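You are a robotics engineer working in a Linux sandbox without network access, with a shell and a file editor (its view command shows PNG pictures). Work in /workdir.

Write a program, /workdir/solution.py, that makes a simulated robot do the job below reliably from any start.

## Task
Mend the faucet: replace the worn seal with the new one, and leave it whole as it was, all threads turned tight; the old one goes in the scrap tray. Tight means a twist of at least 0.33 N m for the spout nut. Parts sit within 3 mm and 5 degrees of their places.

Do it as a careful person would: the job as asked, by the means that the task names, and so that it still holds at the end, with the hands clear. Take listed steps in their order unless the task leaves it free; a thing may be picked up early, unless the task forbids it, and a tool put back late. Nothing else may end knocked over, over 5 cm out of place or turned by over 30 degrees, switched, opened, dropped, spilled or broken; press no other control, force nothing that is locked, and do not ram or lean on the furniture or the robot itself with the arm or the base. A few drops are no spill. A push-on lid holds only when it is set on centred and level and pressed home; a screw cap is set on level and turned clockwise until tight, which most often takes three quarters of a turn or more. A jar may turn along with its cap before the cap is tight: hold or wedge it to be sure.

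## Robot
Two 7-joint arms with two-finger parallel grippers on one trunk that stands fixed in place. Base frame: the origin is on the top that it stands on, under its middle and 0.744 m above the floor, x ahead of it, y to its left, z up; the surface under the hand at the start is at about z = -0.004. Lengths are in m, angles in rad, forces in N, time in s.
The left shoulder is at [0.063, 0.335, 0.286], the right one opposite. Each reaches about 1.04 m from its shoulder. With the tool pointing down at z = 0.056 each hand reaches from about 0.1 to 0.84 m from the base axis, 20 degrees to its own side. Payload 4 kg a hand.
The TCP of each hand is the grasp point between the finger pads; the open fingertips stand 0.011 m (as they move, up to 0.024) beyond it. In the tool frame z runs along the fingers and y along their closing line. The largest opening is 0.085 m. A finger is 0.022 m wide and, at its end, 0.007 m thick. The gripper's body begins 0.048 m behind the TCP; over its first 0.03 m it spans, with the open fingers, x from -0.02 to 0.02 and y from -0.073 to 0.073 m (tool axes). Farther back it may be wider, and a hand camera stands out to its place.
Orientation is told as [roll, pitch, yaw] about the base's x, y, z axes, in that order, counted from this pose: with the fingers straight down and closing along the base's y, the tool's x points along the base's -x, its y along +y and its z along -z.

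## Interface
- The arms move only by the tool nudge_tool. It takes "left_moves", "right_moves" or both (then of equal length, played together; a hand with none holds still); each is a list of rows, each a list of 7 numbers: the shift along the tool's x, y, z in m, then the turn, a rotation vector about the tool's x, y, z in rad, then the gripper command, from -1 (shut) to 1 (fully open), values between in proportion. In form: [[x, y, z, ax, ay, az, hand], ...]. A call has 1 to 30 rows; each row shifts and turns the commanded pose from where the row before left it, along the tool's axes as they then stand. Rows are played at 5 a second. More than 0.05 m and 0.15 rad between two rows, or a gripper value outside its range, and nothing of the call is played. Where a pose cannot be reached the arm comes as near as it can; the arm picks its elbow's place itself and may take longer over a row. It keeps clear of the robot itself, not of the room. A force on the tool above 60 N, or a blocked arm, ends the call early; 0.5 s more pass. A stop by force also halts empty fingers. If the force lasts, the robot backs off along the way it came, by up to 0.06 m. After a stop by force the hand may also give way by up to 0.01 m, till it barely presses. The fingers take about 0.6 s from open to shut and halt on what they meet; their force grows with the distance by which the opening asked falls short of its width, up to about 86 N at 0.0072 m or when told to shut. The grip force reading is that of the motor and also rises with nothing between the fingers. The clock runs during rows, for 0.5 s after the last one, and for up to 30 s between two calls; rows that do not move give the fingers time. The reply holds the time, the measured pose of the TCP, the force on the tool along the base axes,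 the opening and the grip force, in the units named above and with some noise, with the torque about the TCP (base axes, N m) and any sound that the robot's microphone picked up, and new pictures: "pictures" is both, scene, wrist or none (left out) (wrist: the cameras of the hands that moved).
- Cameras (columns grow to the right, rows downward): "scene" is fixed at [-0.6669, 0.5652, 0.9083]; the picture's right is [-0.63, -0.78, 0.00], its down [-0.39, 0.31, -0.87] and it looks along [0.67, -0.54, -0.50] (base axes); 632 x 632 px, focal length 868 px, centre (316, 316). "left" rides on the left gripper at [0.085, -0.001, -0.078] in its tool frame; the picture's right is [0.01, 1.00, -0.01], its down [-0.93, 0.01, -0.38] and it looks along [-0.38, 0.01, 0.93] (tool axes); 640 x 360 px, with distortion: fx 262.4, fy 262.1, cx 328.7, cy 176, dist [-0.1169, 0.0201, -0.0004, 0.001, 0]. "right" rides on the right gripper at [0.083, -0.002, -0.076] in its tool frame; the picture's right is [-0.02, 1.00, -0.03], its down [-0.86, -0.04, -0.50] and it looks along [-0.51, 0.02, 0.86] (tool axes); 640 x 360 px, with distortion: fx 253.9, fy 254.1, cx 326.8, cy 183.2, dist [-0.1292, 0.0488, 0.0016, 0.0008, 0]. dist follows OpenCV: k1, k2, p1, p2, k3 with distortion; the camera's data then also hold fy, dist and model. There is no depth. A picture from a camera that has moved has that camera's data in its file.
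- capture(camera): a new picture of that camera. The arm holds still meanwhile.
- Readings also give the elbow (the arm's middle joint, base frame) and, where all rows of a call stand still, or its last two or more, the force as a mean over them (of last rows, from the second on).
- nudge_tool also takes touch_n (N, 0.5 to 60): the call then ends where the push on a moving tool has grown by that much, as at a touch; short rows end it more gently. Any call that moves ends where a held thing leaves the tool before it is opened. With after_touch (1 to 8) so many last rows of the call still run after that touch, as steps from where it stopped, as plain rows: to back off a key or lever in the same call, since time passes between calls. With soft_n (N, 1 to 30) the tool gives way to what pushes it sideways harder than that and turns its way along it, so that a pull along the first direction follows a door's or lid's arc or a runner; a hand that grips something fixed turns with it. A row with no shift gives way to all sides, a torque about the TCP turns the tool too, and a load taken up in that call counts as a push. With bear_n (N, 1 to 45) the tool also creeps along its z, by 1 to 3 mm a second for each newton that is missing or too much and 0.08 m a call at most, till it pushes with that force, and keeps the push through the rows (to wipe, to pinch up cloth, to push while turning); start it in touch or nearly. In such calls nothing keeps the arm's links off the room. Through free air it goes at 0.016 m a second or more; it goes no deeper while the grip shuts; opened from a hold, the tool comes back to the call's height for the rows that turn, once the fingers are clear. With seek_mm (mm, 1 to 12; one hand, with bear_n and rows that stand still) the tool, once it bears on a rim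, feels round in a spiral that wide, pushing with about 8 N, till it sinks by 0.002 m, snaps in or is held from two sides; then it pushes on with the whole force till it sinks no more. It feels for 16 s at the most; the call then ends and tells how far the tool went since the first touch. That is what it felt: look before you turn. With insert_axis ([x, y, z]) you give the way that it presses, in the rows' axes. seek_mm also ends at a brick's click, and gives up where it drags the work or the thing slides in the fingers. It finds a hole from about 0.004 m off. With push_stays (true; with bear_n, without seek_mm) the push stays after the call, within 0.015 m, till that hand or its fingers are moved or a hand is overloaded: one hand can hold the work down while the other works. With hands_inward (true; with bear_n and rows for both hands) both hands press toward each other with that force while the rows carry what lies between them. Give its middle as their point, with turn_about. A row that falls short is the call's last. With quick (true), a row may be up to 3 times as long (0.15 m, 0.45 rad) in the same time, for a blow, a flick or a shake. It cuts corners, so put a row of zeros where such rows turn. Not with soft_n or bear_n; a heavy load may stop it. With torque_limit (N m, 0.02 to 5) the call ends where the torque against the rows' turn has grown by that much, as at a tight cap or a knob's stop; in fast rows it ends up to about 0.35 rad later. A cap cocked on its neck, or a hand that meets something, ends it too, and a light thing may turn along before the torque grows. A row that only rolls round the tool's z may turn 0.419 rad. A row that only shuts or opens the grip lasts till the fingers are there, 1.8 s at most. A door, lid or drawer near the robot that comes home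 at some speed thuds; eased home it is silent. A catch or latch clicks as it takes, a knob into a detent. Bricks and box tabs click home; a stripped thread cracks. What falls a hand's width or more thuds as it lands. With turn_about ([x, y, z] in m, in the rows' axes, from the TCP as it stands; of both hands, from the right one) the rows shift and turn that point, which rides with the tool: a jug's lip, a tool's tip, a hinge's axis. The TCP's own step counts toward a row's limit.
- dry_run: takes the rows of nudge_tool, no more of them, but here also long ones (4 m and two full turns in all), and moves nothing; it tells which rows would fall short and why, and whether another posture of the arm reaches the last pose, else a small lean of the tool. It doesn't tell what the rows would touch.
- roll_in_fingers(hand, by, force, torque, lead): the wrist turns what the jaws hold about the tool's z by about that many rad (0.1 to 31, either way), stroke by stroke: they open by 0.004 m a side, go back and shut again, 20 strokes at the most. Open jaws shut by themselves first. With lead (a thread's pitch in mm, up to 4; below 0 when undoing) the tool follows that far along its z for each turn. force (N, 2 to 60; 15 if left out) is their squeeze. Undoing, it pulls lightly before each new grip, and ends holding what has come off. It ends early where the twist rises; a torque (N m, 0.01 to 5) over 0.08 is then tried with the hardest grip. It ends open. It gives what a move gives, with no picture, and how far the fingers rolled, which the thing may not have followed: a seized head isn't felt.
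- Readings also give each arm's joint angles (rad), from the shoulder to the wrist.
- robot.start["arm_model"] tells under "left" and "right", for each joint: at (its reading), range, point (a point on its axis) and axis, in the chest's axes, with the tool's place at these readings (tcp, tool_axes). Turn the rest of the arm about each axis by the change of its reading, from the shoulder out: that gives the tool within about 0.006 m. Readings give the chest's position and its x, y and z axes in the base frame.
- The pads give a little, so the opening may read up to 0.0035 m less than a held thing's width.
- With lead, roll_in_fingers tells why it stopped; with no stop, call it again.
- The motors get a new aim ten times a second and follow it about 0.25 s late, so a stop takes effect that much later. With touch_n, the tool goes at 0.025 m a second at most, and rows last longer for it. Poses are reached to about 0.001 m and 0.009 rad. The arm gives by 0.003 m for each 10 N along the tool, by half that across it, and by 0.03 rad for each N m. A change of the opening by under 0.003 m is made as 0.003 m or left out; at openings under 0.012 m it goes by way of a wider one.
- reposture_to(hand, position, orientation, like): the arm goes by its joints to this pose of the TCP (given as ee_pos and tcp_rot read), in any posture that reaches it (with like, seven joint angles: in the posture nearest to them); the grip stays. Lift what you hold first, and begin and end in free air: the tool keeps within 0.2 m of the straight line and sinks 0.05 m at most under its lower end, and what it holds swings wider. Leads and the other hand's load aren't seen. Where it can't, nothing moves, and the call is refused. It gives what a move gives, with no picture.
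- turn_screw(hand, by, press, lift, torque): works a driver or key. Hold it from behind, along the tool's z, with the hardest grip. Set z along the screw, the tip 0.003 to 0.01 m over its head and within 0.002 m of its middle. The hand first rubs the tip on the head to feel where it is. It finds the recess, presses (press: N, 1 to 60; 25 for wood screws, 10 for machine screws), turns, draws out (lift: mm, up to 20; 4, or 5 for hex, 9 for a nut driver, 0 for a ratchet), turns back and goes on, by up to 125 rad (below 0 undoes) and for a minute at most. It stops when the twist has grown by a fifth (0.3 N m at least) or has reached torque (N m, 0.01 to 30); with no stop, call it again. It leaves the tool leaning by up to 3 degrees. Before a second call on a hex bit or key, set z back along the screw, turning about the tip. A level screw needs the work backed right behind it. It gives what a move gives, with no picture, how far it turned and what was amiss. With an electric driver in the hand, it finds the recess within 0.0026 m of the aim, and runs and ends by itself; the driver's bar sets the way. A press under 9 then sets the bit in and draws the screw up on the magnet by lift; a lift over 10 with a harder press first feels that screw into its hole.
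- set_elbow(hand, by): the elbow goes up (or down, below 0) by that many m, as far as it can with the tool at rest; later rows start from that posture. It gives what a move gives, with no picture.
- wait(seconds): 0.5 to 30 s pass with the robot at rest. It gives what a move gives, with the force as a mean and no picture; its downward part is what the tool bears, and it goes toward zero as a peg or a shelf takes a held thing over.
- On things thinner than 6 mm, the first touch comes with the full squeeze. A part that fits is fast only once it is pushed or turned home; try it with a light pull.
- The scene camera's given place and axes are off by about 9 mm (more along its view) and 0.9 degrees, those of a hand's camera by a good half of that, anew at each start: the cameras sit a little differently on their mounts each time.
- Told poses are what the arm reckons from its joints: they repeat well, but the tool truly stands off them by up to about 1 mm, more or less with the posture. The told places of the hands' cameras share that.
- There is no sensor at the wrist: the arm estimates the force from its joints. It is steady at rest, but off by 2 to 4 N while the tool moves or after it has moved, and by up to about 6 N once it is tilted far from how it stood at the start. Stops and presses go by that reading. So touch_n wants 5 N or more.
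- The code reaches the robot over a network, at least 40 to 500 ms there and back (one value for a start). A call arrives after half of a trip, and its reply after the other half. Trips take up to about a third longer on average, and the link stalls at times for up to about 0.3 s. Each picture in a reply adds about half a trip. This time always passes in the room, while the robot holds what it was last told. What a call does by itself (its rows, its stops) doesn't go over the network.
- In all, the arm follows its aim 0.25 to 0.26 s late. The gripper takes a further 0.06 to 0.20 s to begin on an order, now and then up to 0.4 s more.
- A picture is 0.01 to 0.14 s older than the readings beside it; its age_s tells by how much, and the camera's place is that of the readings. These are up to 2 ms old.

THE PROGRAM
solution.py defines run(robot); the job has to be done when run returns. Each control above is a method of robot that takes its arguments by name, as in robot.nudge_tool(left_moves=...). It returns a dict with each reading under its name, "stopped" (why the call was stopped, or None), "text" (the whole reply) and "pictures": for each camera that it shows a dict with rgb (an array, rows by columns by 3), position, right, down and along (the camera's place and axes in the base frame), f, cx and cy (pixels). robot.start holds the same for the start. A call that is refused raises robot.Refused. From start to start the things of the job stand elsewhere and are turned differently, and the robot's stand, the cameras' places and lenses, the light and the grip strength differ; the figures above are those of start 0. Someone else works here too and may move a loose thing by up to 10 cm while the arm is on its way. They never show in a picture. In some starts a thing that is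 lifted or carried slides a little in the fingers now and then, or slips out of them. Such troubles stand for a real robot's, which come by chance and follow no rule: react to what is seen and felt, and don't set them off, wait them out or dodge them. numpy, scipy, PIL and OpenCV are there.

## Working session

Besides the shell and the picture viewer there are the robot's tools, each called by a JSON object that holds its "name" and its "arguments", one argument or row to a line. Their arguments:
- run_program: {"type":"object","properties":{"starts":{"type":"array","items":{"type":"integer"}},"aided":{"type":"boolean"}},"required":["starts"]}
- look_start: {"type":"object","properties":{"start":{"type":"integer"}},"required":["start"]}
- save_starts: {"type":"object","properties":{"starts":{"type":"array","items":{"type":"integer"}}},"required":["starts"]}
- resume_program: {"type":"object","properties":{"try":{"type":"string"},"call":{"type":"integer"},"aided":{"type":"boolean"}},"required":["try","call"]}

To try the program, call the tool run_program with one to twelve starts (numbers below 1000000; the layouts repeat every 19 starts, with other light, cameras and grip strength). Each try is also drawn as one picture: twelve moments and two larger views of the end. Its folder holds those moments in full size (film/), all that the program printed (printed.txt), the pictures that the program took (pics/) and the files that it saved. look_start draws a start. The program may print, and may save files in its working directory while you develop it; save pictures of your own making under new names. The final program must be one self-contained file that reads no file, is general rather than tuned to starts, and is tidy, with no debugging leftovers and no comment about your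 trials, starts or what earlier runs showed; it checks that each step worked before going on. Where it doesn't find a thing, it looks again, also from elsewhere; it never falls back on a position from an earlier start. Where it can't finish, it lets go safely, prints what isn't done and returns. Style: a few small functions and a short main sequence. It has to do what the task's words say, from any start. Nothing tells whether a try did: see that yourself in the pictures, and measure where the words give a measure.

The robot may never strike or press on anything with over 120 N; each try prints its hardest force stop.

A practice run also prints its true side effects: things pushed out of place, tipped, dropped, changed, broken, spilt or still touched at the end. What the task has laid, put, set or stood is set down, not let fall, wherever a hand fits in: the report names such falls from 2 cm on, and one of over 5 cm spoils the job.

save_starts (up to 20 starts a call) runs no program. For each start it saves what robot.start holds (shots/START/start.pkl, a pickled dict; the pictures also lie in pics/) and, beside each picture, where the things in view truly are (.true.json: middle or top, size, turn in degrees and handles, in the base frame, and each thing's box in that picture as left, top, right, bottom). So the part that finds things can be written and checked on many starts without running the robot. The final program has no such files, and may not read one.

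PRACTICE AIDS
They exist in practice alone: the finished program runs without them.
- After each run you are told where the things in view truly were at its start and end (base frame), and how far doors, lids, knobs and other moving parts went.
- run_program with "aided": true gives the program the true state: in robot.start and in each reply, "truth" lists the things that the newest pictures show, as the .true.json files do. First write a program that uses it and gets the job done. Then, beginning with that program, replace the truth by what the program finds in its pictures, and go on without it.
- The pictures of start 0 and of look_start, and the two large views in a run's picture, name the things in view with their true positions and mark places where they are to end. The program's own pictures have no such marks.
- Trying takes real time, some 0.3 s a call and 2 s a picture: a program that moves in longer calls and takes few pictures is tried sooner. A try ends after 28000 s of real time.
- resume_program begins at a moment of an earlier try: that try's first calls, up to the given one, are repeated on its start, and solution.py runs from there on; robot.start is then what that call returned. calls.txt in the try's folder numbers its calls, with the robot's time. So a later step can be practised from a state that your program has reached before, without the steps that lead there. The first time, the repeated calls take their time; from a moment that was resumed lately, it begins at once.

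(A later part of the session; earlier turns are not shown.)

```bash
cd /workdir && cat dev/final.sh && wc -l src/p*.py
```

```text
#!/bin/bash
cd /workdir && cat src/p*.py > solution.py && python3 -m py_compile solution.py && wc -l solution.py && python3 - <<'P'
import ast,re,collections
s=open('/workdir/solution.py').read(); t=ast.parse(s)
names=[n.name for n in ast.walk(t) if isinstance(n,(ast.FunctionDef,ast.ClassDef))]+[x.id for n in t.body if isinstance(n,ast.Assign) for y in n.targets for x in ast.walk(y) if isinstance(x,ast.Name)]+[a.asname or a.name for n in t.body if isinstance(n,(ast.Import,ast.ImportFrom)) for a in n.names]
print('unused:',[n for n in names if len(re.findall(r'\b'+n+r'\b',s))<2])
for f in ast.walk(t):
    if isinstance(f,ast.FunctionDef):
        st={x.id for x in ast.walk(f) if isinstance(x,ast.Name) and isinstance(x.ctx,ast.Store)}|{a.arg for a in f.args.args}
        ld={x.id for x in ast.walk(f) if isinstance(x,ast.Name) and isinstance(x.ctx,ast.Load)}
        if u:=st-ld-{'_','self'}: print(f.name,u)
print('longest line',max(map(len,s.splitlines())))
P
  115 src/p0_base.py
  158 src/p1_hand.py
   46 src/p2_view.py
   93 src/p3_find.py
   78 src/p4_room.py
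   83 src/p5_parts.py
  814 src/p6_job.py
 1387 total
```

```bash
cd /workdir && cat src/p*.py | sed -n 1,520p
```

```text
"""Mend the faucet: strip it, swap the worn seal for the new one and build it up again."""
from collections import namedtuple
from contextlib import suppress
from functools import partial

import cv2
import numpy as np
from scipy import ndimage, optimize, signal
from scipy.spatial.distance import cdist
from scipy.spatial.transform import Rotation

UP = np.array([0.0, 0.0, 1.0])
DOWN = np.diag([-1.0, 1.0, -1.0])
DEG = np.pi / 180
BENCH = np.array([0.35, -0.1, 0.0])
MEETING = np.array([0.48, 0.0, 0.38])
DOT_Z, TIPPED_DOT_Z = 0.1985, 0.0281
RED = 0.5
CELL = 0.01
HIGH = 0.37
OVER_STEM = 0.2
LEAD = 0.0015 / (2 * np.pi)
TIGHT = 0.33
YAWS = np.arange(0, 360, 10) * DEG
UPPER_ARM, FOREARM, WRIST = 0.42, 0.314, 0.31
JOINTS_FROM = np.array([-2.6, -0.15, -3, 0.35, -2.8, 0.15, -2.85])
JOINTS_TO = np.array([2.6, 2.1, 3, 2.45, 2.8, 2.0, 2.85])
HAND_BALLS = np.array([[0, 0.055, -0.05, 0.022], [0, -0.055, -0.05, 0.022], [0, 0.035, -0.08, 0.035], [0, -0.035, -0.08, 0.035],
                       [0, 0.04, -0.005, 0.014], [0, -0.04, -0.005, 0.014], [-0.04, 0, -0.08, 0.025], [0.08, 0, -0.085, 0.03],
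                       [0.056, 0.025, -0.165, 0.027], [0.056, -0.025, -0.165, 0.027], *([0, 0, -z, 0.05] for z in (0.14, 0.2, 0.26, 0.31))])

# seat: the height of the part's underside on the faucet; force: the grip that it needs, 0 for rubber;
# hold: the middle of its underside in the tool's axes; rims: the radii of the edges of its top; blues: the range of its blue tint;
# pitch, turn: of the hand against the part; length: how far its rod stands out; lean: how that tips it on the bench.
Part = namedtuple('Part', 'name seat height width force hold rims blues pitch turn length lean', defaults=((-3, 3), 0, 0, 0, 0))
LEVER = Part('faucet lever', 0.175, 0.0235, 0.0317, 90, (0, 0, 0.0265), (0.004, 0.0122), length=0.08, lean=27 * DEG)
DOME = Part('trim dome', 0.154, 0.018, 0.0495, 90, (0, 0, 0.024), (0.0133, 0.0168), (-0.3, 0.3))
NUT = Part('spout nut', 0.139, 0.014, 0.048, 42, (0, 0, 0.0247), (0.0182, 0.0241), (-3, -0.3))
RING = Part('slip ring', 0.13, 0.009, 0.0524, 40, (0, 0, 0.0235), (0.0187, 0.0264), (-0.3, 0.2))
SPOUT = Part('spout', 0.074, 0.056, 0.019, 200, (0.068, 0, 0.051), (0.0187, 0.025), length=0.16, lean=11 * DEG)
WORN_SEAL = Part('worn seal', 0.064, 0.01, 0.054, 0, (0.0098, 0, 0.0222), (0.0187, 0.0268), (-0.6, 0.2), -39 * DEG)
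NEW_SEAL = WORN_SEAL._replace(name='new seal', blues=(0.12, 3))
SLAB = (0.07, 0.08, 0.055)

# Straight stretches, counted out and up from the lever's red dot: their two ends and their radius.
TUBE = (0.045, -0.0895), (0.12, -0.0585), 0.0092
HANDLE = (0.028, 0.0015), (0.078, 0.014), 0.007
TIPPED_HANDLE = (0.0256, -0.0114), (0.0759, -0.0229), 0.007

# The parts that can fall over. spans: places on the part (out, up) with half its extent there (out, across, up), in mm;
# lies: the ways in which it comes to rest, as rise, lean, roll and the hub's width; by_rod: the part when it is held by its rod.
Shape = namedtuple('Shape', 'spans lies by_rod')
SHAPES = {LEVER: Shape([(0, 12, 11, 11, 12), (0, 12, -11, 11, 12), (26, 23, 0, 7, 4), (50, 29, 0, 7, 4), (77, 35.5, 0, 7, 4)],
                       [(0.007, 27, 0, 0.0317), (0.016, 6, 90, 0.0245), (0.016, 6, -90, 0.0245), (0.026, -11, 180, 0.0317)],
                       LEVER._replace(width=0.0165, hold=(0.055, 0, 0.04), lean=20 * DEG)),
          SPOUT: Shape([(0, 28, 18, 18, 28), (0, 28, -18, 18, 28), (45, 34, 0, 9, 10), (82, 49, 0, 9, 10), (120, 64, 0, 9, 10), (162, 37, 10, 0, 0)],
                       [(0.005, 11, 0, 0.05), (0.025, 5, 90, 0.056), (0.025, 5, -90, 0.056), (0.058, -7, 180, 0.05)], SPOUT)}


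class Trouble(Exception):
    """A step that could not be done."""


class Astray(Trouble):
    """A part is not where it should be."""


class OutOfReach(Trouble):
    """An arm cannot get to a pose from the posture that it is in."""


# ---------------------------------------------------------------- geometry

def heading(angle):
    return np.array([np.cos(angle), np.sin(angle), 0.0])


def bearing(v):
    return np.arctan2(v[..., 1], v[..., 0])


def wrap(angle):
    return (angle + np.pi) % (2 * np.pi) - np.pi


def at_height(p, z):
    return np.array([p[0], p[1], z])


def apart(a, b):
    """The level distance between places."""
    return np.linalg.norm((a - b)[..., :2], axis=-1)


def attitude(yaw, pitch=0.0, roll=0.0):
    """Tool axes. The hand camera faces along yaw; a negative pitch lowers it."""
    return Rotation.from_euler('xyz', [roll, pitch, yaw]).as_matrix() @ DOWN


def angles(R):
    """Yaw, pitch and roll of the tool axes R."""
    return Rotation.from_matrix(R @ DOWN).as_euler('xyz')[::-1]


def turned(R, turn):
    return R @ Rotation.from_rotvec(turn).as_matrix()


def turn_between(R, S):
    return Rotation.from_matrix(R.T @ S).as_rotvec()


def fingertip(gap):
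    """How far the fingertips stand beyond the TCP at this opening."""
    return 0.011 + 0.05715 * (np.sqrt(1 - (gap / 0.1143 - 0.094) ** 2) - 0.759)


# ---------------------------------------------------------------- arms

class Hand:
    """One arm: its readings, its commanded pose (p, R) and its moves."""

    def __init__(self, robot, name, readings):
        self.robot, self.name, self.readings = robot, name, readings
        self.side = 1 if name == 'left' else -1
        self.shoulder = np.array([0.06, 0.33 * self.side, 0.286])
        self.aside = np.array([0.36, 0.48 * self.side, 0.45]), attitude(-self.side * 90 * DEG, 10 * DEG)
        self.opening = 0.085
        self.mount = np.zeros(6)
        self.strength = self.bench = self.load = None
        self.heard = ''
        self.p, self.R = self.measured()

    def read(self, key):
        return np.array(self.readings[f'{self.name}_{key}'])

    def measured(self):
        return self.read('ee_pos'), attitude(*self.read('tcp_rot')[::-1])

    def note(self, reply):
        self.readings.update(reply)
        self.heard = reply.get('heard') or self.heard

    def look(self):
        return View(self, self.robot.capture(camera=self.name)['pictures'][self.name])

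    def joints(self, p, R):
        """The joint angles that give a pose with the elbow straight up."""
        mirror = np.diag([1, -self.side, 1])
        wrist = (p - WRIST * R[:, 2] - self.shoulder) @ mirror
        bend = np.arccos(np.clip(((wrist ** 2).sum(-1) - UPPER_ARM ** 2 - FOREARM ** 2) / (2 * UPPER_ARM * FOREARM), -1, 1))
        lean = np.arctan2(apart(wrist, 0), wrist[..., 2]) - np.arctan2(np.sin(bend), UPPER_ARM / FOREARM + np.cos(bend))
        rest = mirror @ R.T @ mirror @ Rotation.from_euler('yz', np.transpose([lean + bend, bearing(wrist)])).as_matrix()
        return np.transpose([bearing(wrist), lean, 0 * lean, bend, -bearing(rest[..., 2, :]), np.arccos(rest[..., 2, 2]), bearing(rest[..., 2])])

    def ease(self, p, R):
        """How far a pose keeps the joints from their ends and the wrist from the other arm, in rad; below 0 it is out of reach."""
        q = self.joints(p, R)
        from_other_arm = apart(p - WRIST * R[:, 2], self.shoulder * [1, -1, 1])
        return np.minimum(np.minimum(q - JOINTS_FROM, JOINTS_TO - q).min(-1), 5 * (from_other_arm - 0.16))

    def route(self, p, R, height):
        """Poses up to a height, round the arm's base and down to a pose; the hand winds the way that its last joint can go."""
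        def coordinates(p, R):
            wrist = p - WRIST * R[:, 2] - self.shoulder
            return np.array([np.hypot(*wrist[:2]), bearing(wrist), p[2], *angles(R)])

        def pose(u):
            R = attitude(*u[3:])
            return at_height(self.shoulder + u[0] * heading(u[1]) + WRIST * R[:, 2], u[2]), R

        a, b = coordinates(self.p, self.R), coordinates(p, R)
        b[3] = a[3] + wrap(b[3] - a[3])
        corners = np.array([a, *([min(u[0], 0.59), u[1], max(u[2], height), u[3], 0, 0] for u in (a, b) if height), b])
        way = np.concatenate(np.linspace(corners[:-1], corners[1:], 9, axis=1))
        twist = np.unwrap([self.read('joint angles')[6], *(self.joints(*pose(u))[6] for u in way)])[-1]
        corners[len(corners) // 2:, 3] += self.side * (twist - wrap(twist))
        poses = []
        for a, b in zip(corners, corners[1:]):
            length = 8 * np.linalg.norm(np.diff([pose(u)[0] for u in np.linspace(a, b, 9)], axis=0), axis=1).max()
            count = 1 + int(max(length / 0.04, np.abs(b[3:] - a[3:]).sum() / 0.145))
            poses += [pose(u) for u in np.linspace(a, b, count + 1)[1:]] + [pose(b)]
        return poses

    def straight(self, p, step):
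        count = 1 + int(np.linalg.norm(p - self.p) / step)
        return [(q, self.R) for q in np.linspace(self.p, p, count + 1)[1:]]

    def play(self, poses, **options):
        """Goes through closely spaced poses; gives the reason if the robot stopped early."""
        for first in range(0, len(poses), 30):
            rows = []
            for p, R in poses[first:first + 30]:
                row = np.round([*(self.R.T @ (p - self.p)), *turn_between(self.R, R), self.opening / 0.0425 - 1], 4)
                self.p, self.R = self.p + self.R @ row[:3], turned(self.R, row[3:6])
                rows.append(row.tolist())
            self.note(self.robot.nudge_tool(**{self.name + '_moves': rows}, **options))
            stop = self.readings['stopped'] or next((key for key in self.readings if 'out of reach' in key), None)
            if stop:
                p, R = self.measured()
                self.p, self.R = (at_height(self.p, p[2]), self.R) if "row's line" in stop else (p, R)
                return stop
        return None

    def fly(self, poses, **options):
        """A move through free air, after which the measured pose corrects the commanded one."""
        if stop := self.play(poses, **options):
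            raise (Astray if 'left the tool' in stop else OutOfReach if 'out of reach' in stop else Trouble)(stop)
        p, R = self.measured()
        self.p, self.R = self.p + 0.3 * (p - self.p), turned(self.R, 0.1 * turn_between(self.R, R))

    def follow_route(self, p, R, height, warily):
        poses = self.route(p, R, height)
        free = max(k for k, (q, _) in enumerate(poses, 1) if q[2] > 0.3 or not warily)
        self.fly(poses[:free])
        if poses[free:]:
            self.fly(poses[free:], touch_n=14)

    def travel(self, p, R, height=HIGH, warily=False):
        """Goes to a pose; an arm that falls short on the way, or whose wrist is folded backwards, is unwound first."""
        with suppress(OutOfReach):
            if not height or self.read('joint angles')[5] > 0.12:
                return self.follow_route(p, R, height, warily)
        with suppress(OutOfReach):
            self.line(at_height(self.p, HIGH), 0.03)
        self.swing_aside()
        self.follow_route(p, R, HIGH, warily)

    def line(self, p, step=0.015, **options):
        self.fly(self.straight(p, step), **options)

    def sink(self, z, force=7, step=0.003, slack=0.025):
        """Goes down towards a height until the push has grown by that force; gives how far over it the hand came to rest."""
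        for extra in 0, 1, 3, 5, 7:  # the arm's own friction can pass for a touch
            stop = self.play(self.straight(at_height(self.p, z), step), touch_n=force + extra)
            short = self.measured()[0][2] - z
            if short < slack:
                break
        if not stop and short > 0.0015:
            self.play([(self.p + short * UP, self.R)])
        return short

    def helix(self, angle, p):
        """Poses that turn clockwise about the fingers on the way to a place."""
        shares = np.linspace(0, 1, 2 + int(abs(angle) / 0.4))[1:]
        return [(self.p + share * (p - self.p), turned(self.R, share * angle * UP)) for share in shares]

    def jaws(self, opening):
        self.opening = float(np.clip(opening, 0, 0.085))
        if self.play([(self.p, self.R)] * 3):
            self.play([(self.p, self.R)] * 3)
        return self.read('finger_gap')

    def swing(self, p, R):
        """Goes by the joints to a pose high up, into the posture that all routes start from; tells whether there was a way."""
        try:
            self.note(self.robot.reposture_to(hand=self.name, position=p.tolist(), orientation=angles(R)[::-1].tolist(),
                                              like=self.joints(p, R).tolist()))
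        except self.robot.Refused:
            return False
        self.p, self.R = self.measured()
        return True

    def swing_aside(self):
        if not self.swing(*self.aside):
            self.follow_route(*self.aside, HIGH, False)

    def park(self):
        """Takes the hand and the elbow out of the other arm's way."""
        self.travel(*self.aside)
        if self.side * self.read('elbow')[1] < 0.29:
            self.swing(*self.aside)


# ---------------------------------------------------------------- pictures

class View:
    """A hand camera's picture and where it was taken from."""

    def __init__(self, hand, picture):
        self.hand, self.rgb = hand, picture['rgb'].astype(np.float32)
        self.focal = np.array([picture['f'], picture.get('fy', picture['f'])])
        self.middle = np.array([picture['cx'], picture['cy']])
        self.lens = picture.get('dist', np.zeros(5))
        self.told = np.array(picture['position']), np.column_stack([picture[k] for k in ('right', 'down', 'along')])

    def camera(self):
        place, axes = self.told
        return place + axes @ self.hand.mount[:3], axes @ Rotation.from_rotvec(self.hand.mount[3:]).as_matrix()

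    def project(self, points):
        """Pixels of points; far outside the picture for points that the lens does not take in."""
        place, axes = self.camera()
        x, y, z = np.moveaxis((points - place) @ axes, -1, 0)
        x, y = x / np.maximum(z, 1e-4), y / np.maximum(z, 1e-4)
        k1, k2, p1, p2, k3 = self.lens
        r2 = x * x + y * y
        gain = 1 + r2 * (k1 + r2 * (k2 + r2 * k3)) + 2 * (p1 * y + p2 * x)
        pixels = np.stack([x * gain + p2 * r2, y * gain + p1 * r2], -1) * self.focal + self.middle
        seen = (r2 < 6) & (1 + r2 * (3 * k1 + r2 * (5 * k2 + 7 * r2 * k3)) > 0.2)
        return np.where(seen[..., None], pixels, -9999)

    def sample(self, points, image=None):
        """The picture's values at a grid of points, NaN outside the picture."""
        pixels = self.project(points).astype(np.float32)
        return cv2.remap(self.rgb if image is None else image, pixels, None, cv2.INTER_LINEAR, borderValue=[np.nan] * 4)


def level_grid(centre, half, step):
    """A square of points round centre; the first index runs along x, the second along y."""
    ticks = np.arange(-round(half / step), round(half / step) + 1) * step
    return centre + np.stack([*np.meshgrid(ticks, ticks, indexing='ij'), np.zeros((len(ticks),) * 2)], -1)


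def tint(rgb):
    """Log ratios of red and of blue to green, which shading hardly changes."""
    logs = np.log(rgb + 8)
    return logs[..., ::2] - logs[..., 1:2]


def disc(outer, inner=-1.0):
    """A round or ring-shaped mask, radii in cells."""
    ticks = np.arange(-int(outer), int(outer) + 1)
    radius = np.hypot(ticks, ticks[:, None])
    return ((radius <= outer) & (radius > inner)).astype(np.uint8)


def blur(image, cells):
    return cv2.GaussianBlur(image, (0, 0), cells)


def peak(score):
    return np.unravel_index(np.nanargmax(score), score.shape)


def best_places(grid, votes):
    for _ in range(3):
        place = grid[peak(votes)]
        yield place
        votes[apart(grid, place) < 0.05] = 0


# ---------------------------------------------------------------- finding the faucet

def dot_likeness(view, grid, step):
    """How much each point of a level grid looks like the lever's red dot on its grey hub."""
    red, blue = np.moveaxis(np.nan_to_num(tint(view.sample(grid))), -1, 0)
    coloured = blur(np.maximum(red, np.abs(blue) - 0.1), 0.0015 / step)
    return blur(red, 0.0015 / step) - cv2.dilate(coloured, disc(0.009 / step, 0.007 / step))


def dot_candidates(views):
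    """Places where most pictures agree on a red dot at the lever's height, best first."""
    grid = level_grid(at_height(BENCH, 0.192), 0.5, 0.0015)
    votes = sum(blur(cv2.dilate(dot_likeness(v, grid, 0.0015).clip(0.1, 0.4) - 0.1, disc(10)), 5) for v in views)
    return best_places(grid, votes)


def red_dot(view, near, reach):
    """Where a picture shows the red dot, level with a point and within reach of it, or None."""
    grid = level_grid(near, reach + 0.01, 0.0005)
    likeness = dot_likeness(view, grid, 0.0005) * (apart(grid, near) < reach)
    if likeness.max() < 0.15:
        return None
    centre = grid[peak(likeness)]
    for _ in range(2):
        patch = level_grid(centre, 0.007, 0.00025)
        rgb = view.sample(patch)
        red = rgb[..., 0] - rgb[..., 1]
        red -= np.median(red[disc(28, 23) > 0])
        weight = (red / np.median(red[disc(28, 8) < disc(28)]) - 0.2).clip(0, 0.6) * disc(28)
        if not weight.sum() > 0:
            return None
        centre = np.tensordot(weight, patch) / weight.sum()
    return centre


def calibrate(views, dot, reach):
    """Fits the dot's place and the cameras' true seats on the hands; gives the dot and the views that agree."""
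    seen = [(view, view.project(place)) for view in views if (place := red_dot(view, dot, reach)) is not None]
    hands = list(dict.fromkeys(view.hand for view in views))

    def misses(x):
        for hand, mount in zip(hands, x[3:].reshape(-1, 6)):
            hand.mount = mount * ([0.004] * 3 + [0.007] * 3)
        return [(view.project(dot + 0.02 * x[:3]) - pixel) / 0.5 for view, pixel in seen]

    fit = optimize.least_squares(lambda x: np.concatenate([np.arcsinh(np.ravel(misses(x)) / 2) * 2, x]), np.zeros(3 + 6 * len(hands)))
    return dot + 0.02 * fit.x[:3], [view for (view, _), miss in zip(seen, misses(fit.x)) if np.linalg.norm(miss) < 5]


def rod_likeness(view, roots, ends, radius):
    """How clearly the picture shows both sides of each of some straight rods."""
    line = roots[:, None] + (ends - roots)[:, None] * np.linspace(0, 1, 24)[:, None]
    across = np.cross((ends - roots)[:, None], line - view.camera()[0])
    across /= np.linalg.norm(across, axis=-1, keepdims=True)
    sides = []
    for side in across, -across:
        step = view.sample(line + (radius + 0.001) * side) - view.sample(line + (radius - 0.001) * side)
        sides.append(np.linalg.norm(step.reshape(len(line), 3, 8, 3).mean(2), axis=-1))
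    return np.nan_to_num((sides[0] * sides[1]) ** 0.25).mean(1)


def rod_bearing(views, dot, rod, scale=0.97):
    """The direction in which the lever or the spout leaves the faucet's axis."""
    (near, low), (far, high), radius = rod
    bearings = np.arange(0, 360, 0.25) * DEG
    out = np.array([heading(b) for b in bearings])
    roots, ends = (dot + scale * (r * out + z * UP) for r, z in ((near, low), (far, high)))
    score = ndimage.gaussian_filter1d(sum(rod_likeness(v, roots, ends, scale * radius) for v in views), 4, mode='wrap')
    return bearings[score.argmax()]


# ---------------------------------------------------------------- free space

def bench_colour(views):
    """The commonest warm colour in one camera's pictures of the bench."""
    rgb = np.concatenate([v.sample(level_grid(0.7 * BENCH, 0.3, 0.006), blur(v.rgb, 1.5)).reshape(-1, 3) for v in views])
    rgb = rgb[np.isfinite(rgb[:, 0])]
    tints = tint(rgb)
    counts, reds, blues = np.histogram2d(*tints[tints @ [1, -1] > 0.12].T, bins=120, range=[[-0.6, 0.6], [-0.9, 0.3]])
    i, j = peak(blur(counts, 2))
    rgb = rgb[np.linalg.norm(tints - [reds[i], blues[j]], axis=1) < 0.06]
    return np.median(rgb / (rgb[:, 1:2] + 1), axis=0) * (np.median(rgb[:, 1]) + 1)


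def bare_bench(view):
    """1 where the picture shows a wide, smooth stretch of the bench's colour."""
    smooth = blur(view.rgb, 1.2)
    light = np.log((smooth[..., 1] + 8) / (view.hand.bench[1] + 8))
    alike = (np.linalg.norm(tint(smooth) - tint(view.hand.bench), axis=-1) < 0.1) & (np.abs(light + 0.1) < 0.7)
    even = cv2.morphologyEx(light, cv2.MORPH_GRADIENT, disc(2)) < 0.2
    _, labels, stats, _ = cv2.connectedComponentsWithStats(cv2.erode((alike & even).astype(np.uint8), disc(1.5)))
    return ((labels > 0) & (stats[labels, cv2.CC_STAT_AREA] > 5000)).astype(np.float32)


class Room:
    """What is in the way: the bulk that no line of sight to the bench has cut through, and known things as round-topped posts."""

    def __init__(self, views, known):
        self.cells = np.stack(np.mgrid[-0.3:1.0:CELL, -0.9:0.9:CELL, 0:0.305:CELL], -1)
        self.known = known(self.cells)
        self.bulk = np.ones_like(self.known)
        self.posts = {}
        floors = self.carve(views)
        agreed = (floors > 0.9).sum(0) >= np.maximum(3, 0.4 * np.isfinite(floors).sum(0))
        self.bare = ndimage.distance_transform_edt(agreed) * CELL

    def carve(self, views):
        """Clears the lines of sight of some pictures; gives what each shows of the bare bench."""
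        floors = []
        for view in views:
            bare = view.sample(self.cells.reshape(len(self.cells), -1, 3), bare_bench(view)).reshape(self.bulk.shape)
            self.bulk &= ~(bare > 0.9)
            floors.append(bare[..., 0])
        for level in range(1, self.bulk.shape[2]):
            below = self.bulk[..., level - 1]
            self.bulk[..., level] &= below if level % 2 else ndimage.binary_dilation(below)
        self.measure()
        return np.array(floors)

    def measure(self):
        solid = self.bulk | self.known
        self.space = (ndimage.distance_transform_edt(~solid) - ndimage.distance_transform_edt(solid)) * CELL

    def clear_above(self, place, radius):
        self.bulk[(apart(self.cells, place) < radius) & (self.cells[..., 2] > place[2])] = False
        self.measure()

    def reserve(self, place, radius):
        self.bare = np.minimum(self.bare, apart(self.cells[..., 0, :], place) - radius)

    def bare_round(self, places):
        """How far the bench is bare round each place."""
        bare = ndimage.map_coordinates(self.bare, ((places - self.cells[0, 0, 0]) / CELL).T[:2], order=1)
        return np.minimum(bare, self.gaps(places))

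    def gaps(self, points, ignoring=()):
        """How much room there is round each point."""
        flat = points.reshape(-1, 3)
        room = ndimage.map_coordinates(self.space, ((flat - self.cells[0, 0, 0]) / CELL).T, order=1, mode='nearest')
        over = flat[:, 2] - self.cells[0, 0, -1, 2]
        room = np.where(over > 0, np.hypot(room.clip(0), over), room)
        for name, (tops, radii) in self.posts.items():
            if name not in ignoring:
                tops = np.array(tops)
                distance = np.hypot(cdist(flat[:, :2], tops[:, :2]), (flat[:, 2:] - tops[:, 2]).clip(0))
                room = np.minimum(room, (distance - radii).min(1))
        return room.reshape(points.shape[:-1])


# ---------------------------------------------------------------- finding loose things

def mean_over(image, mask):
    return cv2.filter2D(image, -1, mask / mask.sum())


def rim_likeness(rgb, step, rims):
    """How clearly each point of a picture on a level grid is the middle of round edges with these radii."""
    along_x, along_y = np.gradient(blur(np.log(rgb + 20), 0.0005 / step), step, axis=(0, 1))
    edges = np.nan_to_num(((along_x + 1j * along_y) ** 2).sum(-1))
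    edges /= np.abs(edges) ** 0.75 + 1
    spokes = level_grid(0, 0.03, step) @ [1, 1j, 0]
    bands = [np.exp(-((np.abs(spokes) - radius) / 0.001) ** 2) for radius in rims]
    fits = [signal.fftconvolve(edges, band / band.sum() * np.exp(-2j * np.angle(spokes)), 'same').real.clip(0) for band in bands]
    return np.prod(fits, axis=0) ** (1 / len(rims)) / 25


def ring_likeness(rgb, step, rims, blues):
    """The likeness of two rims that have the right colour between them."""
    blue = mean_over(np.nan_to_num(tint(rgb)[..., 1]), disc(rims[1] / step, rims[0] / step))
    return rim_likeness(rgb, step, rims) * (blues[0] < blue) * (blue < blues[1])


def ring_middle(view, near, reach, rims, flats=(), rises=(0,)):
    """The likeliest middle of level round edges and of plain bands between them, within reach of a point and at some height over it."""
    grids = np.array([level_grid(near + rise * UP, 0.044, 0.0004) for rise in rises])
    scores = [rim_likeness(rgb, 0.0004, rims) - sum(rim_likeness(rgb, 0.0004, [r]) for r in flats) / 2 for rgb in map(view.sample, grids)]
    return grids[peak(scores * (apart(grids, near) < reach) * (1 - 8 * np.abs(grids - near)[..., 2]))]
```

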